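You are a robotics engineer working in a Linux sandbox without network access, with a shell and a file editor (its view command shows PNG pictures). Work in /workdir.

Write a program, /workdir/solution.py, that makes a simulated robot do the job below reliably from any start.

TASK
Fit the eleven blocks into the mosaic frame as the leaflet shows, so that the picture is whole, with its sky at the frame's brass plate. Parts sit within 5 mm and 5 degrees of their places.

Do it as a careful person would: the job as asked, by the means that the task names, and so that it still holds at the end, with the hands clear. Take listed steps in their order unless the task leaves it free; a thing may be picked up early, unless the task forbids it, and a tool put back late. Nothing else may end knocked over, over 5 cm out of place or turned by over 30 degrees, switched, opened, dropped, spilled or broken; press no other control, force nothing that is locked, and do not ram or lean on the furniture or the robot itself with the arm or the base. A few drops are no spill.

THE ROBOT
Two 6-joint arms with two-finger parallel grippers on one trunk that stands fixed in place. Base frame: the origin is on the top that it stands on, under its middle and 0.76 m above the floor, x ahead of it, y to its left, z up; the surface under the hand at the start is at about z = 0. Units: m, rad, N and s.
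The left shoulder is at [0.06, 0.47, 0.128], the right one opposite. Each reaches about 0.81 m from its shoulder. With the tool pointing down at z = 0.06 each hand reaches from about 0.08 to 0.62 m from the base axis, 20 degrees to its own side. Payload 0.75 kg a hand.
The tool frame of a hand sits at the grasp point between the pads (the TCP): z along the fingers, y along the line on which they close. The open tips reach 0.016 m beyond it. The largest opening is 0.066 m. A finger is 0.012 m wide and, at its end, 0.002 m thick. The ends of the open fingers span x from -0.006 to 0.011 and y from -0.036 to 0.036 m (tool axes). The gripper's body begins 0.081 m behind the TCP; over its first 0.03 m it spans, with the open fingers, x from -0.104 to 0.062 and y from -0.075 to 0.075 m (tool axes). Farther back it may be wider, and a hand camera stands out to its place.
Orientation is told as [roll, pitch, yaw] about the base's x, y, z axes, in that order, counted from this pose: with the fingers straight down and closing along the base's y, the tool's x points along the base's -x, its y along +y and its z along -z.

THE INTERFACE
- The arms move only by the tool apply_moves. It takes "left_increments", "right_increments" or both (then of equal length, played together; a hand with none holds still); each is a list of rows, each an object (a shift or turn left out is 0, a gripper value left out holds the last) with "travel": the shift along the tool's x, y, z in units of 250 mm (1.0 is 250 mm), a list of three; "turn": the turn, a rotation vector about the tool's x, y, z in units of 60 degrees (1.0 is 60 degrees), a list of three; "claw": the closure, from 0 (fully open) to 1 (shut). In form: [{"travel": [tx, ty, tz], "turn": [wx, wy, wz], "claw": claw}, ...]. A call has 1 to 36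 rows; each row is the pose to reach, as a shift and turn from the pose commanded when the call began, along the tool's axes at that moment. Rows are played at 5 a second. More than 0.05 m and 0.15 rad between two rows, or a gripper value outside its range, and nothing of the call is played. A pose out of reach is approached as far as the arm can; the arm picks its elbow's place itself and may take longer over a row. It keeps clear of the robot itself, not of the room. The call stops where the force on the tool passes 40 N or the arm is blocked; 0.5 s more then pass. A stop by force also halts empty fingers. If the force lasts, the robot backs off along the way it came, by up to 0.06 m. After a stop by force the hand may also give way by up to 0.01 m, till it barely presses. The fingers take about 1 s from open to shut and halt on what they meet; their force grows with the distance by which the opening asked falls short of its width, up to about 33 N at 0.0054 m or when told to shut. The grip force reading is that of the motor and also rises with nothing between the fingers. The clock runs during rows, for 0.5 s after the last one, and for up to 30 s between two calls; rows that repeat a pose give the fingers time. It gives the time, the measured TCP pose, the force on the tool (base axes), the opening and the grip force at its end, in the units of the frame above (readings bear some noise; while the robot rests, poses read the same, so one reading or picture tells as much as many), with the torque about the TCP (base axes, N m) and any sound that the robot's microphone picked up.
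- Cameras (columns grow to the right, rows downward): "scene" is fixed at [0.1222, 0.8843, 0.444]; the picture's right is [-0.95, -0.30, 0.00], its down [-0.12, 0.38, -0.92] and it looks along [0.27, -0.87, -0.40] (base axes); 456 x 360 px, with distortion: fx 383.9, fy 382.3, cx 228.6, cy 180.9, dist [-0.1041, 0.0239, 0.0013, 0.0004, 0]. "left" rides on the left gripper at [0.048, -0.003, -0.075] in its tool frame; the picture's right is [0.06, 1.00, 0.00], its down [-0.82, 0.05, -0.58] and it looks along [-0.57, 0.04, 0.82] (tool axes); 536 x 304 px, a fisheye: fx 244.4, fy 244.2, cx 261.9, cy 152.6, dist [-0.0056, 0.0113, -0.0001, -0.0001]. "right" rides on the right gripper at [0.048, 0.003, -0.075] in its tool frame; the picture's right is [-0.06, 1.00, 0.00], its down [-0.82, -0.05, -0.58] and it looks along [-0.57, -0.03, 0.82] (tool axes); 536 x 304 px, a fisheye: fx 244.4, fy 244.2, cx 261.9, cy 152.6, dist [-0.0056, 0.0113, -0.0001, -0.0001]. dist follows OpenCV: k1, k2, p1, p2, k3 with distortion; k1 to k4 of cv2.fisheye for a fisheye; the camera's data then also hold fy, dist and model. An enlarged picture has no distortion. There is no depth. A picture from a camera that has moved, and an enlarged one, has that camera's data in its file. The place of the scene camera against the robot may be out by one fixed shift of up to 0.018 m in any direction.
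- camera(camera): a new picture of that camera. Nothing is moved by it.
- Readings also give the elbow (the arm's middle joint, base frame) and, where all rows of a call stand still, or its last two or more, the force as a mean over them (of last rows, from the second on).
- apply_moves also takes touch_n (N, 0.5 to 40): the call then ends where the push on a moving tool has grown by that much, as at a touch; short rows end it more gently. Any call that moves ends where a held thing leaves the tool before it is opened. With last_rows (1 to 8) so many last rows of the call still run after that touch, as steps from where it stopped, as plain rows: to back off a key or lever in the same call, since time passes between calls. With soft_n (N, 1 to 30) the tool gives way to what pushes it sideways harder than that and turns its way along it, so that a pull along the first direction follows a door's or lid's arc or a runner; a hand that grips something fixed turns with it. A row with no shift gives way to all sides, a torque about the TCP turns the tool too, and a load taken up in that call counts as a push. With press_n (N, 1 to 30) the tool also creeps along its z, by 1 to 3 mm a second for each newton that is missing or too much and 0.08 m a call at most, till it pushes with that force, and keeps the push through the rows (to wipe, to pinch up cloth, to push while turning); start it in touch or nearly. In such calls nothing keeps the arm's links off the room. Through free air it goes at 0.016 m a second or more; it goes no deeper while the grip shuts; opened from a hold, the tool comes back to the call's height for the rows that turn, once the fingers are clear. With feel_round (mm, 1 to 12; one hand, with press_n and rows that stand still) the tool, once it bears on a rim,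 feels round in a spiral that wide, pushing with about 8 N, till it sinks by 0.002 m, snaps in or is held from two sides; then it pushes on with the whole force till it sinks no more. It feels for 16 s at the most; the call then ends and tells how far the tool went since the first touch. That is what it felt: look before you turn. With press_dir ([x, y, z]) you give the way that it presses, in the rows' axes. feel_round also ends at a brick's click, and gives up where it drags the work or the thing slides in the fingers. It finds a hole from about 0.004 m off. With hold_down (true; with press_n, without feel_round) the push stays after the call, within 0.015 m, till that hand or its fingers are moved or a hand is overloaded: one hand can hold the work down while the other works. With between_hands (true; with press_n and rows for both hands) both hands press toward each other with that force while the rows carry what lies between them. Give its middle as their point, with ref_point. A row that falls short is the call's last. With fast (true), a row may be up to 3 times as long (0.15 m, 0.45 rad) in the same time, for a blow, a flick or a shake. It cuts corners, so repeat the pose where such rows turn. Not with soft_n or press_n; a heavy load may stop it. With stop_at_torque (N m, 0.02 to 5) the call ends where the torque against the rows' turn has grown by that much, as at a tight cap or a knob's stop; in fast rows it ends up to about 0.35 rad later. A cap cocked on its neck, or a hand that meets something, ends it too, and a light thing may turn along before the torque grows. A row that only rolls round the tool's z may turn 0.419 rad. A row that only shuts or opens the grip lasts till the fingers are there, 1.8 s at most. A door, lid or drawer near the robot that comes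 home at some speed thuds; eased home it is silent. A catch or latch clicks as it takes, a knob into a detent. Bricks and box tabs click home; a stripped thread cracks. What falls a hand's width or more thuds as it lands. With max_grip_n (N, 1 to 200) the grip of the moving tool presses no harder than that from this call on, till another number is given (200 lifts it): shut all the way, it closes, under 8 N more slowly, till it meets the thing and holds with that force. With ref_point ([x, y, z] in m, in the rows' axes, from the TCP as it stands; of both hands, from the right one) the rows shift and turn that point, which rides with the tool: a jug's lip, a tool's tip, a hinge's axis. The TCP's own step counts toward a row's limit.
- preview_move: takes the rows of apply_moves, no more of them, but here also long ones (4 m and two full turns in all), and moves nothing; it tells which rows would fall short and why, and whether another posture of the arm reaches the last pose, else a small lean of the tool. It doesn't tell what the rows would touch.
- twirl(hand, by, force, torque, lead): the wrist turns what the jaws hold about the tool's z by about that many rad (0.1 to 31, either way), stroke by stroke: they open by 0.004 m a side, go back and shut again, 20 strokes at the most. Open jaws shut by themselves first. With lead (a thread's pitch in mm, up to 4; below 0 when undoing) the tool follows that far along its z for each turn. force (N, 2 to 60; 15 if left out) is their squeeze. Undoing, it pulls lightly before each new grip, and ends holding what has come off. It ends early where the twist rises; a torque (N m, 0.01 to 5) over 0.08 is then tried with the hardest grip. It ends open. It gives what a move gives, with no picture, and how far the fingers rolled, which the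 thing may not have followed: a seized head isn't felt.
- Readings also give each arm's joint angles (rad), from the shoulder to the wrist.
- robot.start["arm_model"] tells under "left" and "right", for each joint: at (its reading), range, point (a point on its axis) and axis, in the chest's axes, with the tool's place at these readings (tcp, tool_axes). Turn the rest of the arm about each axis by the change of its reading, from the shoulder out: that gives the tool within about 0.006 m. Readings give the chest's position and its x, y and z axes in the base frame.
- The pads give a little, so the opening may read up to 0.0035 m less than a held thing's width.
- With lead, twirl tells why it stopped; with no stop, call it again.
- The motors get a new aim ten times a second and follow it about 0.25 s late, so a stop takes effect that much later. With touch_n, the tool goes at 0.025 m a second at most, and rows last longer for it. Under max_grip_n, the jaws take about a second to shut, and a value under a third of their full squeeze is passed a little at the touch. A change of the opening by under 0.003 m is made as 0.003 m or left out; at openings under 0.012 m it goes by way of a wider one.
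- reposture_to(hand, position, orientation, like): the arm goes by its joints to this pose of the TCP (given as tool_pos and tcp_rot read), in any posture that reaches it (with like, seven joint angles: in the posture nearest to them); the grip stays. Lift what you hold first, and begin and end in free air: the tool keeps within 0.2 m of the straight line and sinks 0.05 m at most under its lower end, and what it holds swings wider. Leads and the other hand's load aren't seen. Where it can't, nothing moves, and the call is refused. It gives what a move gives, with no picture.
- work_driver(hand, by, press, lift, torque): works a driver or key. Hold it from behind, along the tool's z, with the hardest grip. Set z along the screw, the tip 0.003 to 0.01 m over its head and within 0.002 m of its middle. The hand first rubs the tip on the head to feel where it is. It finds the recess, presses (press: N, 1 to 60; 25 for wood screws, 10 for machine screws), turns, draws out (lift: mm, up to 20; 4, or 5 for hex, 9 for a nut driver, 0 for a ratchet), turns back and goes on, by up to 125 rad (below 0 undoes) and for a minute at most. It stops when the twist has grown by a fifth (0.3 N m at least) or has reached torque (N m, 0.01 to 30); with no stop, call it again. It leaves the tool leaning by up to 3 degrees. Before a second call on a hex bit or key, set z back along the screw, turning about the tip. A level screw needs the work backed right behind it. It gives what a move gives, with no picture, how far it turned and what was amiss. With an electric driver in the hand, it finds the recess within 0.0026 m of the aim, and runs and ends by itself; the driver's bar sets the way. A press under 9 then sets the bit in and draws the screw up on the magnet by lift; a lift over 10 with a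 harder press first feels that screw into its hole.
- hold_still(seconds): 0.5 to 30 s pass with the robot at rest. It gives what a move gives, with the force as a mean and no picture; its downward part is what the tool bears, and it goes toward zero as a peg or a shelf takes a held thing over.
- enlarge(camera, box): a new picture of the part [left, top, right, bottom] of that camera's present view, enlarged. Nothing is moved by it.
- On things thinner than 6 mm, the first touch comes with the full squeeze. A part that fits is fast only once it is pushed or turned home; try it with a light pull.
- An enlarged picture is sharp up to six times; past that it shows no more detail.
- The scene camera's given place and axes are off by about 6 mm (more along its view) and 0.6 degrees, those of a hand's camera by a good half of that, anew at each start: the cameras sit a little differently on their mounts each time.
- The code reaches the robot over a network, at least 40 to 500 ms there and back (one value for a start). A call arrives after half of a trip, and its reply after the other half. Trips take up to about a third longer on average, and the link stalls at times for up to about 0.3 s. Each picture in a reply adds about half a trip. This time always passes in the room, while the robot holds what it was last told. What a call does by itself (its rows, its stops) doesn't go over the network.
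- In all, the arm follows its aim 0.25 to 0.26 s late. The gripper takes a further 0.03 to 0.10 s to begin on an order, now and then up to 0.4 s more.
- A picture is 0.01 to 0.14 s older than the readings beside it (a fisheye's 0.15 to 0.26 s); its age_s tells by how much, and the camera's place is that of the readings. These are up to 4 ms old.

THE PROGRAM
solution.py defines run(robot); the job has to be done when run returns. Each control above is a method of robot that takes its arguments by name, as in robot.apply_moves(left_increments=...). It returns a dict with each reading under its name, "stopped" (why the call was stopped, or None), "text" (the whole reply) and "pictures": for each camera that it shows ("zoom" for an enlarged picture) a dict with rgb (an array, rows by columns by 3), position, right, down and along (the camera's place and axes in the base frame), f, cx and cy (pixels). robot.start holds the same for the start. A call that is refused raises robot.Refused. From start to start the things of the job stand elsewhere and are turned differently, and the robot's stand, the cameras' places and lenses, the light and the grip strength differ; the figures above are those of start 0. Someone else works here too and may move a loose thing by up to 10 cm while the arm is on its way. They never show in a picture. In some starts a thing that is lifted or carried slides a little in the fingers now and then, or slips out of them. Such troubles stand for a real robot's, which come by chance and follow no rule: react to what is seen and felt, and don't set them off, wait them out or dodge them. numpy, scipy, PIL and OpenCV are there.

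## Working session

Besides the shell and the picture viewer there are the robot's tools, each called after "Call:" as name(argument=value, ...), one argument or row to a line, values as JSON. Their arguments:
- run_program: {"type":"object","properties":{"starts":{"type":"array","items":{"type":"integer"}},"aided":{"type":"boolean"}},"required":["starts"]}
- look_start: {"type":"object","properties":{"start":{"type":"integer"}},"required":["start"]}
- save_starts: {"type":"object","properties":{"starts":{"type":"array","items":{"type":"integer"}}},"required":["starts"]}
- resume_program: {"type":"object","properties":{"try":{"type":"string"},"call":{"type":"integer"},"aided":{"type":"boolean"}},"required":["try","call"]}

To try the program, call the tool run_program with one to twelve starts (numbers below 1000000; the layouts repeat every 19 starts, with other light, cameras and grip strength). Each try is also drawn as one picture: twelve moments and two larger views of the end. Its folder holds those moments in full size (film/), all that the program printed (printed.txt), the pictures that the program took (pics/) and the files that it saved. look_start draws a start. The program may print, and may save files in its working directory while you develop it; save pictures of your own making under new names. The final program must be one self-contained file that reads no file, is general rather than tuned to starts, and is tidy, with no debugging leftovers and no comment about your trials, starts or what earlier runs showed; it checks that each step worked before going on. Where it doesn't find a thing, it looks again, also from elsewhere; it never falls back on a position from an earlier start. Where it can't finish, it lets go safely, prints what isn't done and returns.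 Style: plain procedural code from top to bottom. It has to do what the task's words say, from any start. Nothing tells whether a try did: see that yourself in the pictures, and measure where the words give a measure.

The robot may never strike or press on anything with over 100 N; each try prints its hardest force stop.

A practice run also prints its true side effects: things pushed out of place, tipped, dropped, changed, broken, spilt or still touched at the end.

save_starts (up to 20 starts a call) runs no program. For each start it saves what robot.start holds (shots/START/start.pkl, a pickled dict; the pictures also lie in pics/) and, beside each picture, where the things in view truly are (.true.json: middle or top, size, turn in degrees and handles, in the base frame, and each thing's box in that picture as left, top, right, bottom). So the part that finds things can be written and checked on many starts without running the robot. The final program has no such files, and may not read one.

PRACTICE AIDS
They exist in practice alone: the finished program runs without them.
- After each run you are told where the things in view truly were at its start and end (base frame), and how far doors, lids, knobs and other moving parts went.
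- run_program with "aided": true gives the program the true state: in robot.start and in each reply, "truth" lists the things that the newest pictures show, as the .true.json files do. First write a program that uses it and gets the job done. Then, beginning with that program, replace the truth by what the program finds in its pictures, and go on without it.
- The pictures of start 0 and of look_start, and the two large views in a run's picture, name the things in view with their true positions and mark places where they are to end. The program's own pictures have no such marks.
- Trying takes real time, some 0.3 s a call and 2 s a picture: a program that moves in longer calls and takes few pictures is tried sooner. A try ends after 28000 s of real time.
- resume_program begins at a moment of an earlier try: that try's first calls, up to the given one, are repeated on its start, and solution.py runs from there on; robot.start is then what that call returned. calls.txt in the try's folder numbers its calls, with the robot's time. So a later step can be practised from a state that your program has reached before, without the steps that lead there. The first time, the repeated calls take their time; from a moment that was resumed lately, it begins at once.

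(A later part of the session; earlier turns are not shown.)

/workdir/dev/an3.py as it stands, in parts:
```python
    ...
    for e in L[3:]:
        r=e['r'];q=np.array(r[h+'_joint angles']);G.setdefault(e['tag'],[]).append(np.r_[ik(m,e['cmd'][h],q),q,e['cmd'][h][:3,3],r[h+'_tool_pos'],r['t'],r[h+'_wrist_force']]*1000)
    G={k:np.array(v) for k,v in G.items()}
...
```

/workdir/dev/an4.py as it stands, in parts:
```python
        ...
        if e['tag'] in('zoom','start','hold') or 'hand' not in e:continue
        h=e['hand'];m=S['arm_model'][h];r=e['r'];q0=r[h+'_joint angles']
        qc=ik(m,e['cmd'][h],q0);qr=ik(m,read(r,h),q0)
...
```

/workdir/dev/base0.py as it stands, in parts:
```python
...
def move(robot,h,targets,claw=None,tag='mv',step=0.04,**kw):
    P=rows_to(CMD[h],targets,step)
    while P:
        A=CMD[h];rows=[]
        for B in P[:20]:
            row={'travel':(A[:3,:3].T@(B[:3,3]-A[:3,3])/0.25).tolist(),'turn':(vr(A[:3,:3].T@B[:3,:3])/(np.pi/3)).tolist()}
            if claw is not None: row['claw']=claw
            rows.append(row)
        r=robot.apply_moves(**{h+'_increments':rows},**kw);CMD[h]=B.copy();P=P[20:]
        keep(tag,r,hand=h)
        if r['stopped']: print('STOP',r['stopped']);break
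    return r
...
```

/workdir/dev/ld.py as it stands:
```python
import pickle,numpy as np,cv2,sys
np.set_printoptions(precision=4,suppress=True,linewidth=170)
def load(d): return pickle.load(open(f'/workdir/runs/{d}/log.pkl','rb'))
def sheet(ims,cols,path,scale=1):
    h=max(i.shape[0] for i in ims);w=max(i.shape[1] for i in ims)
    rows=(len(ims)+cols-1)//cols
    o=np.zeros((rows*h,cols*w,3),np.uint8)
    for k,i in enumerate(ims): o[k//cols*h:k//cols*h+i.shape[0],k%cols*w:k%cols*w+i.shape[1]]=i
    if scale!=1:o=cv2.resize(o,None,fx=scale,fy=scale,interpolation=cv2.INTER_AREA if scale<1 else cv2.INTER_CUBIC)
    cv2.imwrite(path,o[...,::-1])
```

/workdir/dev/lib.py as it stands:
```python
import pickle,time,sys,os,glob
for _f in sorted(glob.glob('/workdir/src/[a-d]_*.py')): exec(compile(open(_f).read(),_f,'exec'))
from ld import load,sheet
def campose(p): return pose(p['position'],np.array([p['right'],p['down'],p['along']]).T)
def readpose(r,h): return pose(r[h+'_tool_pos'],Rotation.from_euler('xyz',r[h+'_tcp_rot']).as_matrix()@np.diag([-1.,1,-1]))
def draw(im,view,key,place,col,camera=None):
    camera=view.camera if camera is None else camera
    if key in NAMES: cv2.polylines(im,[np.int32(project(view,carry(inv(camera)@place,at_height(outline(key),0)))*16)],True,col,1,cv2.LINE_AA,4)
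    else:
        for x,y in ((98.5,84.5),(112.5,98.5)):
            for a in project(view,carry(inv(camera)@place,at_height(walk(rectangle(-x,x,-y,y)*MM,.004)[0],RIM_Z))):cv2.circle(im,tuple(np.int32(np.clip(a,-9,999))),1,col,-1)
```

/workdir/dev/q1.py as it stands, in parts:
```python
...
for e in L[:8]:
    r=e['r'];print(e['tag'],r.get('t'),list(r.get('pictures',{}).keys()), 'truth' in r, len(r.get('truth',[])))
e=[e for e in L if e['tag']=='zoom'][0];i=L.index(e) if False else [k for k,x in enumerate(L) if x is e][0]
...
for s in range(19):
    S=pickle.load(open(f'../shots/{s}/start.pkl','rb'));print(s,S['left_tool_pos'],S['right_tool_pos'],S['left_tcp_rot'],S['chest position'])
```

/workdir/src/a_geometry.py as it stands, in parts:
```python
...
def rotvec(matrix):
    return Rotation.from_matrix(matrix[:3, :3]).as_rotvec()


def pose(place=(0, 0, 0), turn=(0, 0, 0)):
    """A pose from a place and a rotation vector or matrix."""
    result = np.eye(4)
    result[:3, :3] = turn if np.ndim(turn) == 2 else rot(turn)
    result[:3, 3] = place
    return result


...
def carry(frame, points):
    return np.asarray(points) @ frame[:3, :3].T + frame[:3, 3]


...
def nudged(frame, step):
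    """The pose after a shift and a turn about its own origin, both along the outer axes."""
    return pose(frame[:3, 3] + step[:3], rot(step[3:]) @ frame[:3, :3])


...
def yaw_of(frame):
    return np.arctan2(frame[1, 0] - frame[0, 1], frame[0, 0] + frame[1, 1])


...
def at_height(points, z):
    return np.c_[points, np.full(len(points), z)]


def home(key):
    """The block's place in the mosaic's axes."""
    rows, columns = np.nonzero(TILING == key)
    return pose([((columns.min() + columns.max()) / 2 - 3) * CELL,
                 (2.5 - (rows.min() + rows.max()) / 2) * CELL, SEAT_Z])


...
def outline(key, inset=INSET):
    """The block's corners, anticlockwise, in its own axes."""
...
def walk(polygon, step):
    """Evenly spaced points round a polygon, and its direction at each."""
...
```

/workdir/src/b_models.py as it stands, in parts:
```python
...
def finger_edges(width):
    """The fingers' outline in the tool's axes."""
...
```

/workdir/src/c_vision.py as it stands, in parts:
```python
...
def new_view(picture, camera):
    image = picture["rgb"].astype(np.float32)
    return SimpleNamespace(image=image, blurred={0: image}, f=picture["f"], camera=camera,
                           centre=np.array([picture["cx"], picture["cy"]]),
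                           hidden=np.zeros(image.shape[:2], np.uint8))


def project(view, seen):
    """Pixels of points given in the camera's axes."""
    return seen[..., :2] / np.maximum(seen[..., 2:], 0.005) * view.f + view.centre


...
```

View /workdir/v/a.png

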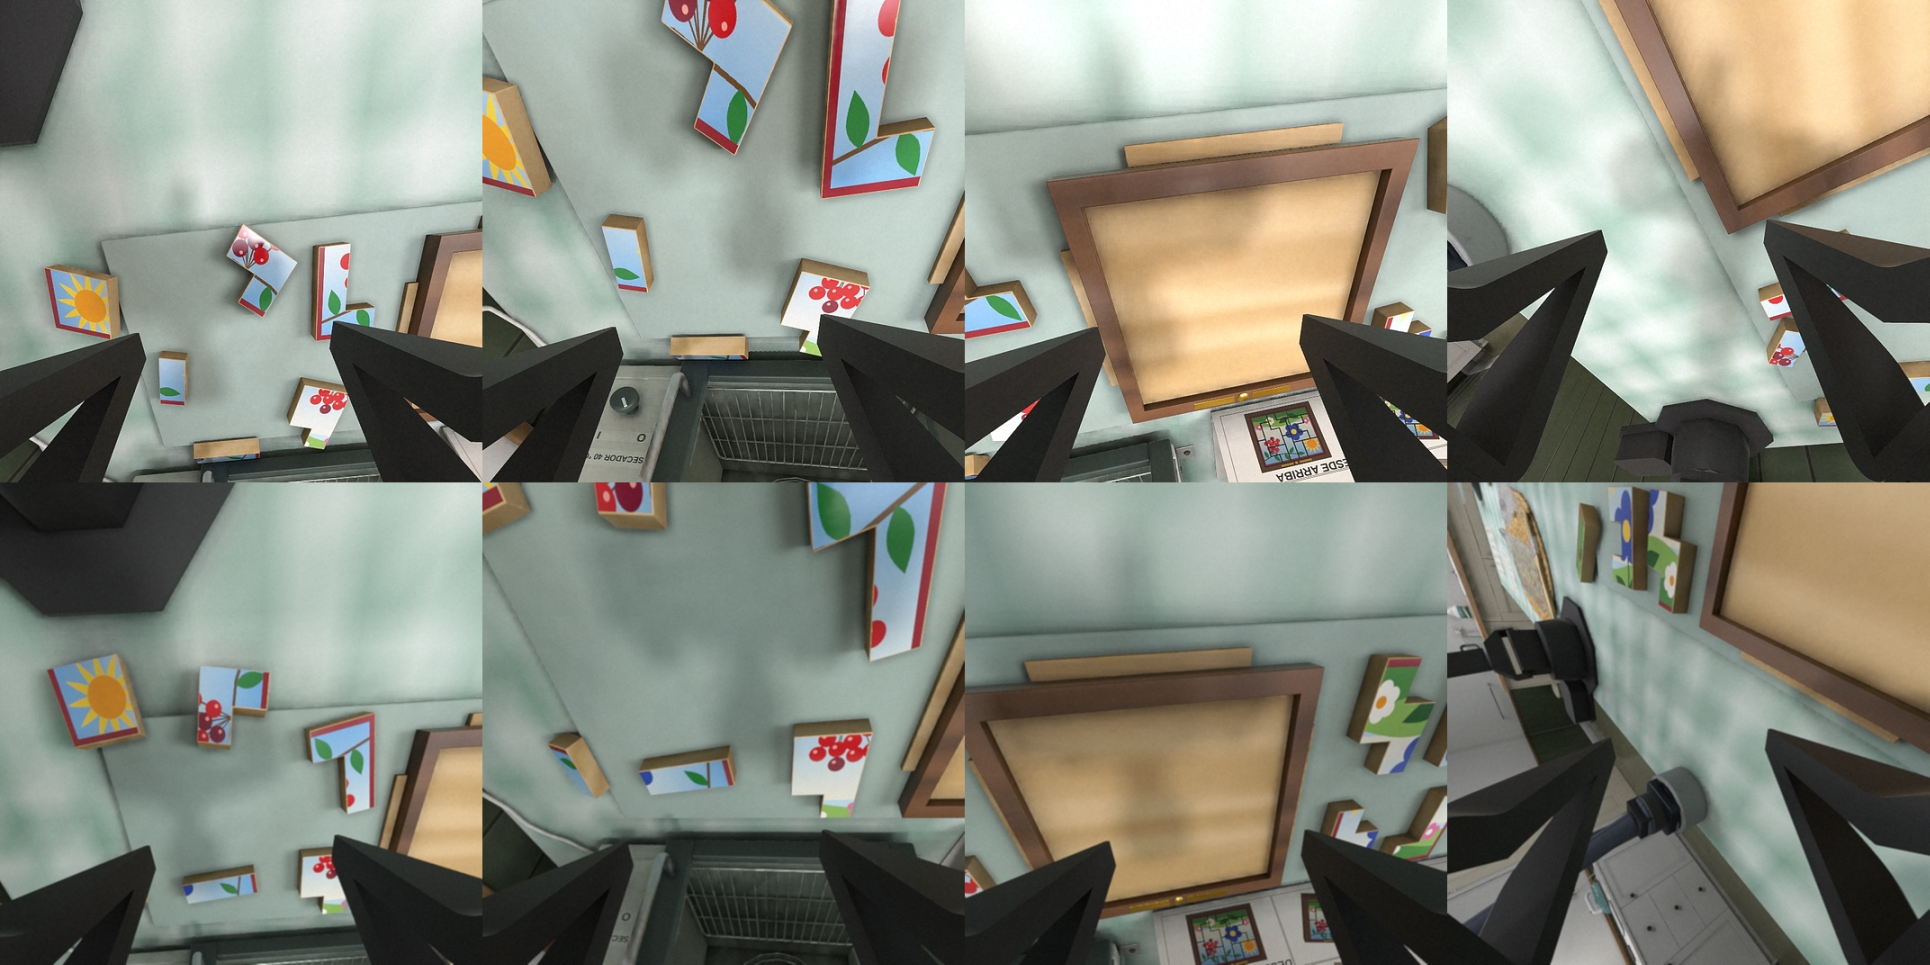

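```bash
cd /workdir
cat > src/d_arm.py <<'EOF'
# ---------------------------------------------------------------- the arms

DOWN = np.diag([-1.0, 1.0, -1.0])
TIP = np.array([3.7, 0, 16.4]) * MM
WIDEST = 0.066
# The joints are waist, shoulder, elbow, forearm, wrist and roll; all at 0, the arm points straight up.
AXES = (2, 1, 1, 2, 1, 2)
LOWEST = np.array([-2.6, -1.0, 0.42, -1.5, 0.3, -2.99])
HIGHEST = np.array([2.6, 1.35, 2.7, 1.5, 2.15, 2.99])


class Setback(Exception):
    """A step did not work out."""


def read_tool(reply, name):
    return pose(reply[name + "_tool_pos"], Rotation.from_euler("xyz", reply[name + "_tcp_rot"]).as_matrix() @ DOWN)


def read_camera(picture):
    axes = np.array([picture["right"], picture["down"], picture["along"]]).T
    return pose(picture["position"], Rotation.from_matrix(axes).as_matrix())


def new_arm(start, name, side):
    model, tool = start["arm_model"][name], read_tool(start, name)
    shoulder, elbow, wrist = np.array(model["point"])[[1, 3, 5]]
    upper, fore, hand = np.linalg.norm([elbow - shoulder, wrist - elbow, model["tcp"] - wrist], axis=1)
    mount = inv(tool) @ read_camera(start["pictures"][name])
    arm = SimpleNamespace(name=name, side=side, shoulder=shoulder + start["chest position"], upper=upper, fore=fore,
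                          hand=hand, told_mount=mount, mount=mount, offsets=np.zeros(6), fix=np.zeros(6),
                          width=start[name + "_width"], way=np.zeros(6), held=None, hold=None, stopped=False)
    arm.joints = arm.command = inverse(arm, tool)
    return arm


def links(arm, joints):
    """The frames of the six joints and of the tool in the base's axes."""
    frames, frame = [], pose(arm.shoulder)
    for angle, axis, length in zip(joints, AXES, (0, arm.upper, 0, arm.fore, 0, arm.hand)):
        frames.append(frame @ pose(turn=angle * np.eye(3)[axis]))
        frame = frames[-1] @ pose([0, 0, length])
    return frames + [frame]


def jacobian_of(arm, joints):
    *frames, tool = links(arm, joints)
    axes = np.array([frame[:3, axis] for frame, axis in zip(frames, AXES)])
    return np.c_[np.cross(axes, [tool[:3, 3] - frame[:3, 3] for frame in frames]), axes].T


def inverse(arm, tool):
    """The joint angles for a tool pose in the base's axes; out of reach, the elbow is straight."""
    x, y, z = tool[:3, 3] - arm.hand * tool[:3, 2] - arm.shoulder
    bend = (x * x + y * y + z * z - arm.upper ** 2 - arm.fore ** 2) / (2 * arm.upper * arm.fore)
    waist, elbow = np.arctan2(y, x), np.arccos(np.clip(bend, -1, 1))
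    shoulder = np.arctan2(np.hypot(x, y), z) - np.arctan2(arm.fore * np.sin(elbow), arm.upper + arm.fore * np.cos(elbow))
    rest = rot([0, -shoulder - elbow, 0]) @ rot([0, 0, -waist]) @ tool[:3, :3]
    return np.array([waist, shoulder, elbow, np.arctan2(rest[1, 2], rest[0, 2]),
                     np.arccos(np.clip(rest[2, 2], -1, 1)), np.arctan2(rest[2, 1], -rest[2, 0])])


def wrapped(angle):
    return (angle + np.pi) % (2 * np.pi) - np.pi


def tool_of(job, arm, joints=None):
    """Where the tool truly is in the room at these joint readings, or now."""
    joints = arm.joints if joints is None else joints
    return nudged(inv(job.room) @ links(arm, joints + arm.offsets)[-1], arm.fix)


def posture(job, arm, tool):
    """The joint readings at which the tool truly has this pose in the room, or None."""
    joints = wrapped(inverse(arm, job.room @ nudged(tool, -arm.fix)) - arm.offsets)
    return joints if (joints > LOWEST).all() and (joints < HIGHEST).all() else None


def learn(job, arm, tool):
    """Take a tool pose that was seen in the room into the Kalman filter of the room's place and the joints' offsets."""
    seen, joints = job.room @ tool, arm.joints + arm.offsets
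    slope = np.zeros((6, 18))
    slope[:, :6] = -np.eye(6)
    slope[:3, 3:6] = -np.cross(np.eye(3), seen[:3, 3] - job.room[:3, 3]).T
    first = 6 + 6 * job.arms.index(arm)
    slope[:, first:first + 6] = jacobian_of(arm, joints)
    noise = np.diag([0.0015] * 3 + [0.007] * 3) ** 2
    gain = job.doubt @ slope.T @ np.linalg.inv(slope @ job.doubt @ slope.T + noise)
    steps = (gain @ gap(links(arm, joints)[-1], seen)).reshape(3, 6)
    job.doubt = job.doubt - gain @ slope @ job.doubt
    job.room = nudged(job.room, steps[0])
    for each, step in zip(job.arms, steps[1:]):
        each.offsets, each.fix = each.offsets + step, np.zeros(6)
    arm.fix = gap(tool_of(job, arm), tool)


def lag(arm, joints, way):
    """How far weight and friction leave each joint from its command when it last turned the given way."""
    radius = arm.upper * np.sin(joints[1]) + arm.fore * np.sin(joints[1] + joints[2])
    return (np.array([0, 0.040 * radius, 0.0075, 0, 0, 0])
            - way * np.array([0.0025, 0.025 * radius, 0.0055, 0.0025, 0.0025, 0.0025]))


def note(job, reply):
    for arm in job.arms:
        arm.joints, arm.width = inverse(arm, read_tool(reply, arm.name)), reply[arm.name + "_width"]
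    job.reply = reply  #D


def play(job, arm, commands, opening=None):
    """Send joint commands as rows, adding rows where they lie too far apart."""
    dense = [arm.command]
    for command in commands:
        step = np.abs(gap(links(arm, dense[-1])[-1], links(arm, command)[-1]))
        count = int(max(np.linalg.norm(step[:3]) / 0.047, np.linalg.norm(step[3:]) / 0.143)) + 1
        dense += list(np.linspace(dense[-1], command, count + 1)[1:])
    claw = {} if opening is None else {"claw": float(np.clip(1 - opening / WIDEST, 0, 1))}
    for first in range(1, len(dense), 20):
        back = inv(links(arm, arm.command)[-1])
        rows = [back @ links(arm, command)[-1] for command in dense[first:first + 20]]
        rows = [dict(claw, travel=(row[:3, 3] / 0.25).tolist(), turn=(rotvec(row) * 3 / np.pi).tolist()) for row in rows]
        reply = job.robot.apply_moves(**{arm.name + "_increments": rows})
        note(job, reply)
        arm.command = dense[first:first + 20][-1]
        job.log.append(dict(tag="move", t=reply["t"], hand=arm.name, command=arm.command, joints=arm.joints, way=arm.way, tool=tool_of(job, arm), force=reply[arm.name + "_wrist_force"], width=arm.width, stopped=reply["stopped"], text=reply["text"] if reply["stopped"] or "sound" in reply["text"] or "hear" in reply["text"] else "")); job.calls += 1  #D
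        if reply["stopped"]:
            arm.command, arm.way, arm.stopped = arm.joints, np.zeros(6), True
            raise Setback("the %s arm was stopped: %s" % (arm.name, reply["stopped"]))


def follow(job, arm, postures, opening=None, rest=2):
    """Go through joint readings, commanding each beyond the joints' friction."""
    commands, last = [], arm.joints
    for joints in postures:
        arm.way = np.where(np.abs(joints - last) > 0.0005, np.sign(joints - last), arm.way)
        commands.append(joints - lag(arm, joints, arm.way))
        last = joints
    play(job, arm, commands + commands[-1:] * rest, opening)


def ease(job, arm, tool, rows=2):
    """A small, exact move. The elbow, which sticks and slips, is left alone, and the shoulder only sinks."""
    weights = np.array([10, 10, 3, 0.1, 0.1, 0.5])
    joints = arm.joints + arm.offsets
    error = gap(job.room @ tool_of(job, arm), job.room @ tool) * weights
    slope = jacobian_of(arm, joints) * weights[:, None]
    for used in ([0, 1, 3, 4, 5], [0, 3, 4, 5]):
        step = np.zeros(6)
        step[used] = np.linalg.solve(slope[:, used].T @ slope[:, used] + np.diag([0.3, 0, 0, 0, 0, 0])[used][:, used],
                                     slope[:, used].T @ error)
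        if step[1] > 0.002:
            break
    way = np.where(np.abs(step) > 0.0004, np.sign(step), arm.way)
    command = arm.command + step - lag(arm, arm.joints, way) + lag(arm, arm.joints, arm.way)
    arm.way = way
    play(job, arm, list(np.linspace(arm.command, command, rows + 1)[1:]) + [command])


def set_fingers(job, arm, opening):
    play(job, arm, [arm.command] * 2, opening)


def reposture(job, arm, joints):
    """Go to a posture by the robot's own way, which also sets the command exactly."""
    tool = links(arm, joints)[-1]
    angles = Rotation.from_matrix(tool[:3, :3] @ DOWN).as_euler("xyz")
    note(job, job.robot.reposture_to(hand=arm.name, position=tool[:3, 3].tolist(), orientation=angles.tolist()))
    arm.command, arm.stopped = joints, False
    job.calls += 1  #D


# ---------------------------------------------------------------- keeping clear

# Boxes as x, y and z ranges in millimetres: the workplace in the room's axes, the robot in the base's.
FURNITURE = ((146, 450, -450, -70, 0, 260),  # drying box
             (102, 150, -345, -327, 65, 190),  # its handle
             (125, 150, -425, -385, 60, 100),  # its knob
             (90, 250, -612, -450, 0, 60),  # its cord
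             (40, 250, -612, -565, 0, 200),  # its plug
             (-900, 900, -900, -612, 0, 900),  # wall
             (132, 300, -30, 390, 0, 50), (150, 300, -30, 390, 0, 130), (179, 300, -30, 390, 0, 290),  # leaflet
             (38, 102, 418, 482, 0, 60),  # cup
             (25, 260, 482, 620, 0, 60))  # bowl
GROUND = ((-900, 900, -900, 900, -100, 0), (-120, 120, -400, 400, -100, 9))
ROBOT = ((-100, 60, -60, 60, 0, 800), (-40, 145, 385, 555, 0, 30), (-40, 145, -555, -385, 0, 30),
         (-10, 125, 405, 535, 0, 160), (-10, 125, -535, -405, 0, 160))
# In the mosaic's axes: floor, rims and the plate's knob.
FRAME = ((-125, 125, -111, 111, 0, 20), (-112.5, -98.5, -98.5, 98.5, 0, 29), (98.5, 112.5, -98.5, 98.5, 0, 29),
         (-112.5, 112.5, -98.5, -84.5, 0, 29), (-112.5, 112.5, 84.5, 98.5, 0, 29), (-5, 5, 87, 97, 0, 34))
# In the tool's axes: rail, bracket, camera and motor.
BODY = ((-26, 26, -76, 76, -105, -72), (-113, -25, -23, 23, -145, -100), (26, 63, -13, 13, -95, -65),
        (-35, 40, -42, 42, -215, -105))


def boxes(ranges, frame=np.eye(4)):
    """Solids, one to a row: the pose that leads into the box's own axes, and its half sizes."""
    ranges = np.reshape(ranges, (-1, 3, 2)) * MM
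    return np.array([np.r_[inv(frame @ pose(r.mean(1)))[:3].ravel(), (r[:, 1] - r[:, 0]) / 2] for r in ranges])


def block_boxes(key, place):
    half = (CELL / 2 - INSET) / MM
    return boxes([(x - half, x + half, y - half, y + half, -THICK / MM, 0) for x, y in CELLS[key] / MM], place)


def shell(ranges, step):
    """Points on a box's surface."""
    ranges = np.reshape(ranges, (3, 2))
    axes = [np.linspace(low, high, int((high - low) / step) + 2) for low, high in ranges]
    points = np.stack(np.meshgrid(*axes), -1).reshape(-1, 3)
    return points[(points[..., None] == ranges).any((1, 2))] * MM


def finger_points(opening):
    depths = (-70, -50, -30, -15, -4, 3, 8, 12, 16.4)
    profile = [np.interp(depths, (-50, -30, 16.4), sizes) for sizes in
               ((-24, -18, -1.3), (27, 19, 8.7), (4, 3, 0), (28, 22, 2))]
    points = np.array([(x, y, z) for z, x0, x1, y0, y1 in zip(depths, *profile)
                       for x in (x0, (x0 + x1) / 2, x1) for y in (y0, y1)]) * MM + [0, opening / 2, 0]
    return np.vstack([points, points * [1, -1, 1]])


def block_points(key):
    points = np.vstack([outline(key), walk(outline(key), 0.009)[0], CELLS[key]])
    return np.vstack([at_height(points, 0), at_height(points, -THICK)])


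BODY_POINTS = np.vstack([shell(ranges, 18) for ranges in BODY])


def distance(points, solids):
    """The least distance between points and solids; below 0 where they overlap."""
    if not len(points):
        return 1.0
    frames = solids[:, :12].reshape(-1, 3, 4)
    beyond = np.abs(frames[:, :, :3] @ points.T + frames[:, :, 3:]) - solids[:, 12:, None]
    return (np.linalg.norm(np.maximum(beyond, 0), axis=1) + np.minimum(beyond.max(1), 0)).min()


def scenery(job, blocks):
    """The solids to keep well away from, and the low ones that the fingers work among."""
    return SimpleNamespace(
        tall=np.vstack([boxes(FURNITURE), boxes(ROBOT, inv(job.room))]),
        low=np.vstack([boxes(GROUND), boxes(FRAME, job.mosaic)] + [block_boxes(*item) for item in blocks.items()]))


def room_for(job, arm, scene, joints, extra):
    """How much room is to spare at a posture: for the arm and hand, and for the extra points on the tool."""
    frames = [inv(job.room) @ frame for frame in links(arm, joints + arm.offsets)]
    limbs = np.vstack([carry(frames[1], [[-0.05, 0, 0.22], [-0.06, 0, 0.29]]),
                       carry(frames[2], at_height(np.zeros((7, 2)), np.linspace(0, arm.fore, 7)))])
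    tool = tool_of(job, arm, joints)
    body, extra = carry(tool, BODY_POINTS), carry(tool, extra)
    return (min(distance(limbs, scene.tall) - 0.05, distance(body, scene.tall) - 0.008,
                distance(body[body[:, 2] < 0.1], scene.low) - 0.008),
            min(distance(extra, scene.tall) - 0.002, distance(extra[extra[:, 2] < 0.1], scene.low)))


def line(job, arm, tools, step=0.035):
    """Postures along straight lines through tool poses, swinging about the vertical the way the roll joint can."""
    ends = [posture(job, arm, tool) for tool in tools]
    if any(end is None for end in ends):
        return None
    postures = ends[:1]
    for start, end, change in zip(tools, tools[1:], np.diff(ends, axis=0)):
        swing = change[0] - change[5] + wrapped(yaw_of(end @ inv(start)) - change[0] + change[5])
        rest = gap(nudged(start, np.array([0, 0, 0, 0, 0, swing])), end)
        count = int(max(np.linalg.norm(rest[:3]) / step, (abs(swing) + np.linalg.norm(rest[3:])) / 0.125)) + 1
        for part in np.arange(1, count + 1) / count:
            turn = rot([0, 0, (part - 1) * swing]) @ rot(part * rest[3:]) @ rot([0, 0, swing]) @ start[:3, :3]
            postures.append(posture(job, arm, pose(start[:3, 3] + part * rest[:3], turn)))
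            if postures[-1] is None or np.abs(postures[-1] - postures[-2]).max() > 0.5:
                return None
    return postures[1:]


def route(job, arm, scene, start, goal, extra):
    """Postures along the shortest of some simple ways that is clear, or None."""
    def via(tool, height, drawn_in, upright):
        place = [-0.06, np.clip(tool[1, 3], -0.27, 0.3), 0] if drawn_in else [*tool[:2, 3], 0]
        turn = rot([0, 0, yaw_of(tool @ pose(turn=DOWN))]) @ DOWN if upright else tool[:3, :3]
        return pose(np.add(place, [0, 0, max(height, tool[2, 3])]), turn)

    ends = [posture(job, arm, tool) for tool in (start, goal)]
    if ends[0] is None or ends[1] is None:
        return None
    needed = np.minimum(np.min([room_for(job, arm, scene, joints, extra) for joints in ends], 0) - 0.002, 0.012)
    ways = [[start, goal]]
    for height in (0.09, 0.115, 0.16):
        for first, second, upright in np.ndindex(2, 2, 2):
            ways.append([start, via(start, height, 0, 0), via(start, height, first, 0), via(start, height, first, upright),
                         via(goal, height, second, upright), via(goal, height, second, 0), via(goal, height, 0, 0), goal])
    for way in ways:
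        way = [way[0]] + [tool for last, tool in zip(way, way[1:]) if np.abs(tool - last).max() > 1e-6]
        postures = line(job, arm, way if len(way) > 1 else way * 2)
        if postures and all((room_for(job, arm, scene, joints, extra) >= needed).all() for joints in postures):
            return postures
    return None


def load_of(key, hold, opening):
    """Points on the fingers and on the block between them, in the tool's axes."""
    fingers = finger_points(opening)
    return fingers if key is None else np.vstack([fingers, carry(hold, block_points(key))])


def go(job, arm, goal, opening=None):
    """Take the tool to a pose along a clear way."""
    load = load_of(arm.held, arm.hold, max(arm.width, opening or 0))
    postures = route(job, arm, scenery(job, job.blocks), tool_of(job, arm), goal, load)
    if postures is None:
        raise Setback("no clear way for the %s arm" % arm.name)
    follow(job, arm, postures, opening, 3)


def straight(job, arm, goal, step=0.012, opening=None, rest=2):
    postures = line(job, arm, [tool_of(job, arm), goal], step)
    if postures is None:
        raise Setback("out of the %s arm's reach" % arm.name)
    follow(job, arm, postures, opening, rest)
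EOF
cat > dev/t5.py <<'EOF'
from lib import *
import pickle
S=pickle.load(open('../shots/0/start.pkl','rb'))
for n,s in (('left',1),('right',-1)):
    a=new_arm(S,n,s);print(a.joints,S[n+'_joint angles'],a.upper,a.fore,a.hand,gap(links(a,a.joints)[-1],read_tool(S,n)))
print(len(BODY_POINTS),len(finger_points(.05)))
job=SimpleNamespace(room=pose([.35,0,0]),mosaic=pose(turn=[0,0,-np.pi/2]))
sc=scenery(job,{k:job.mosaic@home(k) for k in NAMES});t=time.time()
for i in range(100):r=room_for(job,a,sc,posture(job,a,pose([0,0,.06],DOWN)),finger_points(.05))
print(r,(time.time()-t)*10,'ms')
EOF
cd dev; python t5.py
```

```text
[-0.7246  0.3819  1.1557 -0.0004  1.6197 -0.7205] [0.724, 0.187, 0.0, 1.351, 0.0, 1.62, 0.721] 0.30586101418781697 0.3000414304725265 0.1998277508255548 [ 0. -0.  0. -0. -0. -0.]
[0.8944 0.4143 1.1118 0.001  1.6318 0.8893] [0.895, 0.218, 0.0, 1.309, 0.002, 1.63, 0.888] 0.3058512710452582 0.29999263324288483 0.19972325853540443 [-0.  0.  0.  0.  0.  0.]
410 108
(np.float64(0.03963402145525815), np.float64(0.0035999999999997926)) 0.6988406181335449 ms
```

```bash
cd /workdir/dev; cat > t6.py <<'EOF'
from lib import *
def fm(view,mount,width):
    res=[]
    for shift in ((0,0,0),(4,0,0),(-4,0,0),(0,4,0),(0,-4,0),(0,0,4),(0,0,-4)):
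        bare=SimpleNamespace(**dict(vars(view),camera=mount@pose(np.array(shift)*MM),hidden=0*view.hidden))
        r=fit(bare,{"fingers":np.eye(4)},{"fingers":FIXED},[24,16,10,6,4,3,3],np.array([0.005]*3+[0.004]*3),{"fingers":finger_edges(width)})
        res.append(r)
    return res
ims=[]
for d in ['008_start%d'%s for s in (1,3,6,8,12,14)]:
    L=load(d);S=L[0]['r']
    for e in L:
        if e.get('name') not in('frame','near','far'):continue
        h=e['hand'];p=e['r']['pictures']['zoom'];v=new_view(p,campose(p));mount=inv(readpose(S,h))@campose(S['pictures'][h])
        R=fm(v,mount,.0661);sup=[r.support['fingers'][BORDER] for r in R];b=R[int(np.argmax(sup))]
        print(d,h,e['name'],np.round(sup,2),(gap(mount,b.camera)*1000).round(1))
        if max(sup)<.8 and len(ims)<8:
            im=p['rgb'].copy()
            for a in project(v,carry(inv(b.camera),finger_edges(.0661)[:,:3])):cv2.circle(im,tuple(np.int32(a)),1,(255,0,0),-1)
            ims.append(im[250:])
sheet(ims,2,'../v/a.png',1.5)
EOF
python t6.py
```

```text
008_start1 right near [0.96 0.96 0.96 0.96 0.96 0.96 0.96] [-2.9  1.5 -1.4 -0.2 -0.8  1.9]
008_start1 right far [0.93 0.93 0.93 0.93 0.4  0.93 0.93] [-3.   1.5 -1.4 -0.1 -0.7  1.7]
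008_start1 right frame [0.95 0.95 0.95 0.94 0.44 0.95 0.95] [-2.9  1.5 -1.4  0.  -0.9  1.9]
008_start1 right frame [0.97 0.97 0.97 0.97 0.97 0.97 0.97] [-2.9  1.5 -1.4 -0.2 -0.8  1.7]
008_start1 right frame [0.97 0.97 0.97 0.97 0.97 0.97 0.97] [-2.9  1.5 -1.4 -0.3 -0.8  1.8]
008_start1 left near [0.97 0.97 0.97 0.29 0.97 0.97 0.97] [ 6.7  1.5 -2.2  0.   0.5 -0.9]
008_start1 left far [0.82 0.82 0.45 0.18 0.82 0.19 0.82] [ 6.8  1.5 -2.4  0.   0.4 -0.8]
008_start1 left frame [0.95 0.47 0.49 0.14 0.95 0.53 0.95] [ 6.8  1.5 -2.3 -0.3  0.2 -0.5]
008_start1 left frame [0.97 0.97 0.97 0.12 0.97 0.97 0.97] [ 6.7  1.5 -2.2  0.1  0.4 -1. ]
008_start1 left frame [0.97 0.97 0.97 0.11 0.97 0.97 0.97] [ 6.7  1.5 -2.1 -0.1  0.4 -0.7]
008_start3 right near [0.95 0.95 0.95 0.95 0.95 0.95 0.95] [-2.1 -3.4 -0.6 -2.  -0.1  4.9]
008_start3 right far [0.89 0.32 0.89 0.89 0.31 0.89 0.9 ] [-2.1 -3.4 -0.7 -1.8 -0.2  4.5]
008_start3 right frame [0.49 0.41 0.96 0.53 0.47 0.96 0.5 ] [-2.1 -3.5 -0.7 -2.3 -0.2  4.9]
008_start3 right frame [0.97 0.97 0.97 0.97 0.97 0.97 0.97] [-2.1 -3.5 -0.6 -2.  -0.1  4.8]
008_start3 right frame [0.97 0.97 0.97 0.97 0.97 0.97 0.97] [-2.1 -3.5 -0.6 -2.  -0.1  4.8]
008_start3 left near [0.97 0.97 0.97 0.97 0.97 0.97 0.97] [-0.8  1.   2.9 -1.1  0.1 -0.3]
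008_start3 left far [0.89 0.89 0.53 0.89 0.89 0.89 0.49] [-0.8  1.   2.8 -1.1  0.  -0.3]
008_start3 left frame [0.95 0.95 0.95 0.95 0.95 0.95 0.95] [-0.8  1.1  2.8 -1.1  0.2 -0.3]
008_start3 left frame [0.96 0.96 0.96 0.96 0.96 0.96 0.96] [-0.8  1.   2.8 -0.9  0.1 -0.3]
008_start3 left frame [0.97 0.97 0.97 0.97 0.97 0.97 0.97] [-0.8  1.   2.9 -1.1  0.2 -0.2]
008_start6 right near [0.16 0.32 0.21 0.13 0.96 0.16 0.96] [ 7.7 -0.1  1.  -1.2  0.7  2. ]
008_start6 right far [0.39 0.32 0.36 0.3  0.77 0.27 0.51] [ 7.8 -0.1  0.8 -0.6  0.3  1.3]
008_start6 right frame [0.13 0.23 0.26 0.15 0.97 0.26 0.22] [ 7.7 -0.1  0.9 -1.   0.6  1.8]
008_start6 right frame [0.97 0.97 0.2  0.1  0.97 0.15 0.97] [ 7.7 -0.1  1.  -1.   0.8  1.7]
008_start6 right frame [0.97 0.97 0.97 0.1  0.97 0.97 0.97] [ 7.6 -0.2  1.  -1.   0.9  1.7]
008_start6 left near [0.97 0.97 0.97 0.97 0.97 0.97 0.97] [ 2.4  1.7  1.7 -1.5  1.1  1.1]
008_start6 left far [0.83 0.83 0.23 0.41 0.83 0.82 0.83] [ 2.4  1.7  1.6 -1.5  0.7  1.1]
008_start6 left frame [0.95 0.95 0.95 0.29 0.95 0.95 0.95] [ 2.4  1.7  1.7 -1.6  1.   1.3]
008_start6 left frame [0.97 0.97 0.97 0.3  0.97 0.97 0.97] [ 2.4  1.7  1.6 -1.4  1.   1.4]
008_start6 left frame [0.97 0.97 0.97 0.26 0.97 0.97 0.97] [ 2.4  1.7  1.7 -1.4  1.   1. ]
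008_start8 right near [0.92 0.92 0.92 0.92 0.92 0.92 0.92] [-0.3 -0.4  0.2  1.3  0.3 -0.8]
008_start8 right far [0.72 0.72 0.72 0.72 0.72 0.72 0.72] [-0.3 -0.4  0.1  1.2  0.1 -0.9]
008_start8 right frame [0.92 0.92 0.92 0.92 0.92 0.92 0.92] [-0.3 -0.4  0.2  0.9  0.2 -0.4]
008_start8 right frame [0.97 0.97 0.97 0.97 0.97 0.97 0.97] [-0.3 -0.4  0.3  0.7 -0.  -0.4]
008_start8 right frame [0.97 0.97 0.97 0.97 0.97 0.97 0.97] [-0.3 -0.4  0.4  0.9  0.2 -0.4]
008_start8 left near [0.95 0.45 0.95 0.95 0.95 0.95 0.95] [-0.  -2.6 -1.1 -1.  -0.1  0.3]
008_start8 left far [0.86 0.86 0.86 0.86 0.86 0.86 0.86] [-0.  -2.6 -1.  -0.4 -0.2 -0. ]
008_start8 left frame [0.93 0.93 0.93 0.93 0.93 0.93 0.93] [-0.  -2.6 -1.1 -0.9  0.1  0.3]
008_start8 left frame [0.96 0.96 0.96 0.96 0.96 0.96 0.96] [-0.  -2.7 -1.  -0.7 -0.1 -0. ]
008_start8 left frame [0.95 0.95 0.95 0.95 0.95 0.95 0.95] [-0.  -2.7 -1.  -0.6 -0.1  0.1]
008_start12 right near [0.97 0.97 0.53 0.73 0.59 0.97 0.4 ] [-4.6  3.6  6.   0.   0.1 -0.7]
008_start12 right far [0.49 0.34 0.36 0.36 0.28 0.36 0.49] [-0.3  1.1 -2.2 -0.2 -0.1  0.1]
008_start12 right frame [0.63 0.95 0.36 0.63 0.24 0.95 0.35] [-4.6  3.7  5.9 -0.3  0.1 -0.5]
008_start12 right frame [0.95 0.95 0.79 0.95 0.95 0.95 0.53] [-4.6  3.7  6.  -0.4  0.  -0.7]
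008_start12 right frame [0.97 0.97 0.41 0.97 0.43 0.97 0.42] [-4.6  3.7  6.1 -0.1  0.1 -0.7]
008_start12 left near [0.96 0.96 0.96 0.96 0.96 0.96 0.96] [-3.5  1.4  1.4  1.2 -0.3 -2.7]
008_start12 left far [0.91 0.91 0.91 0.91 0.29 0.91 0.91] [-3.5  1.4  1.3  1.  -0.3 -2.6]
008_start12 left frame [0.93 0.93 0.93 0.93 0.32 0.93 0.93] [-3.5  1.4  1.3 -0.  -0.7 -1.9]
008_start12 left frame [0.97 0.97 0.97 0.97 0.97 0.97 0.97] [-3.6  1.4  1.5  0.7 -0.6 -1.3]
008_start12 left frame [0.96 0.96 0.96 0.96 0.96 0.96 0.96] [-3.5  1.4  1.4  1.  -0.8 -2.6]
008_start14 right near [0.97 0.97 0.97 0.97 0.97 0.97 0.97] [ 2.9 -1.5 -7.  -2.   0.6  3.4]
008_start14 right far [0.75 0.46 0.53 0.76 0.37 0.46 0.76] [ 3.  -1.4 -7.3 -1.6  0.4  2.4]
008_start14 right frame [0.77 0.34 0.78 0.77 0.77 0.46 0.78] [ 2.9 -1.5 -7.1 -2.2  0.1  3.2]
008_start14 right frame [0.97 0.97 0.97 0.97 0.97 0.97 0.97] [ 2.9 -1.4 -6.9 -2.   0.3  3.3]
008_start14 right frame [0.97 0.97 0.97 0.97 0.97 0.97 0.97] [ 2.8 -1.5 -6.8 -1.8  0.4  3. ]
008_start14 left near [0.54 0.95 0.54 0.54 0.22 0.95 0.53] [-7.   3.1  6.3 -0.8 -0.  -0.2]
008_start14 left far [0.45 0.35 0.47 0.58 0.3  0.92 0.45] [-7.   3.1  6.1 -1.   0.1  0.2]
008_start14 left frame [0.35 0.91 0.31 0.38 0.33 0.6  0.42] [-7.   3.1  6.2 -1.3 -0.3  0.2]
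008_start14 left frame [0.45 0.95 0.46 0.45 0.36 0.95 0.46] [-7.   3.1  6.2 -0.6 -0.1  0. ]
008_start14 left frame [0.51 0.97 0.38 0.53 0.3  0.97 0.37] [-7.   3.1  6.3 -1.   0.   0.2]
```

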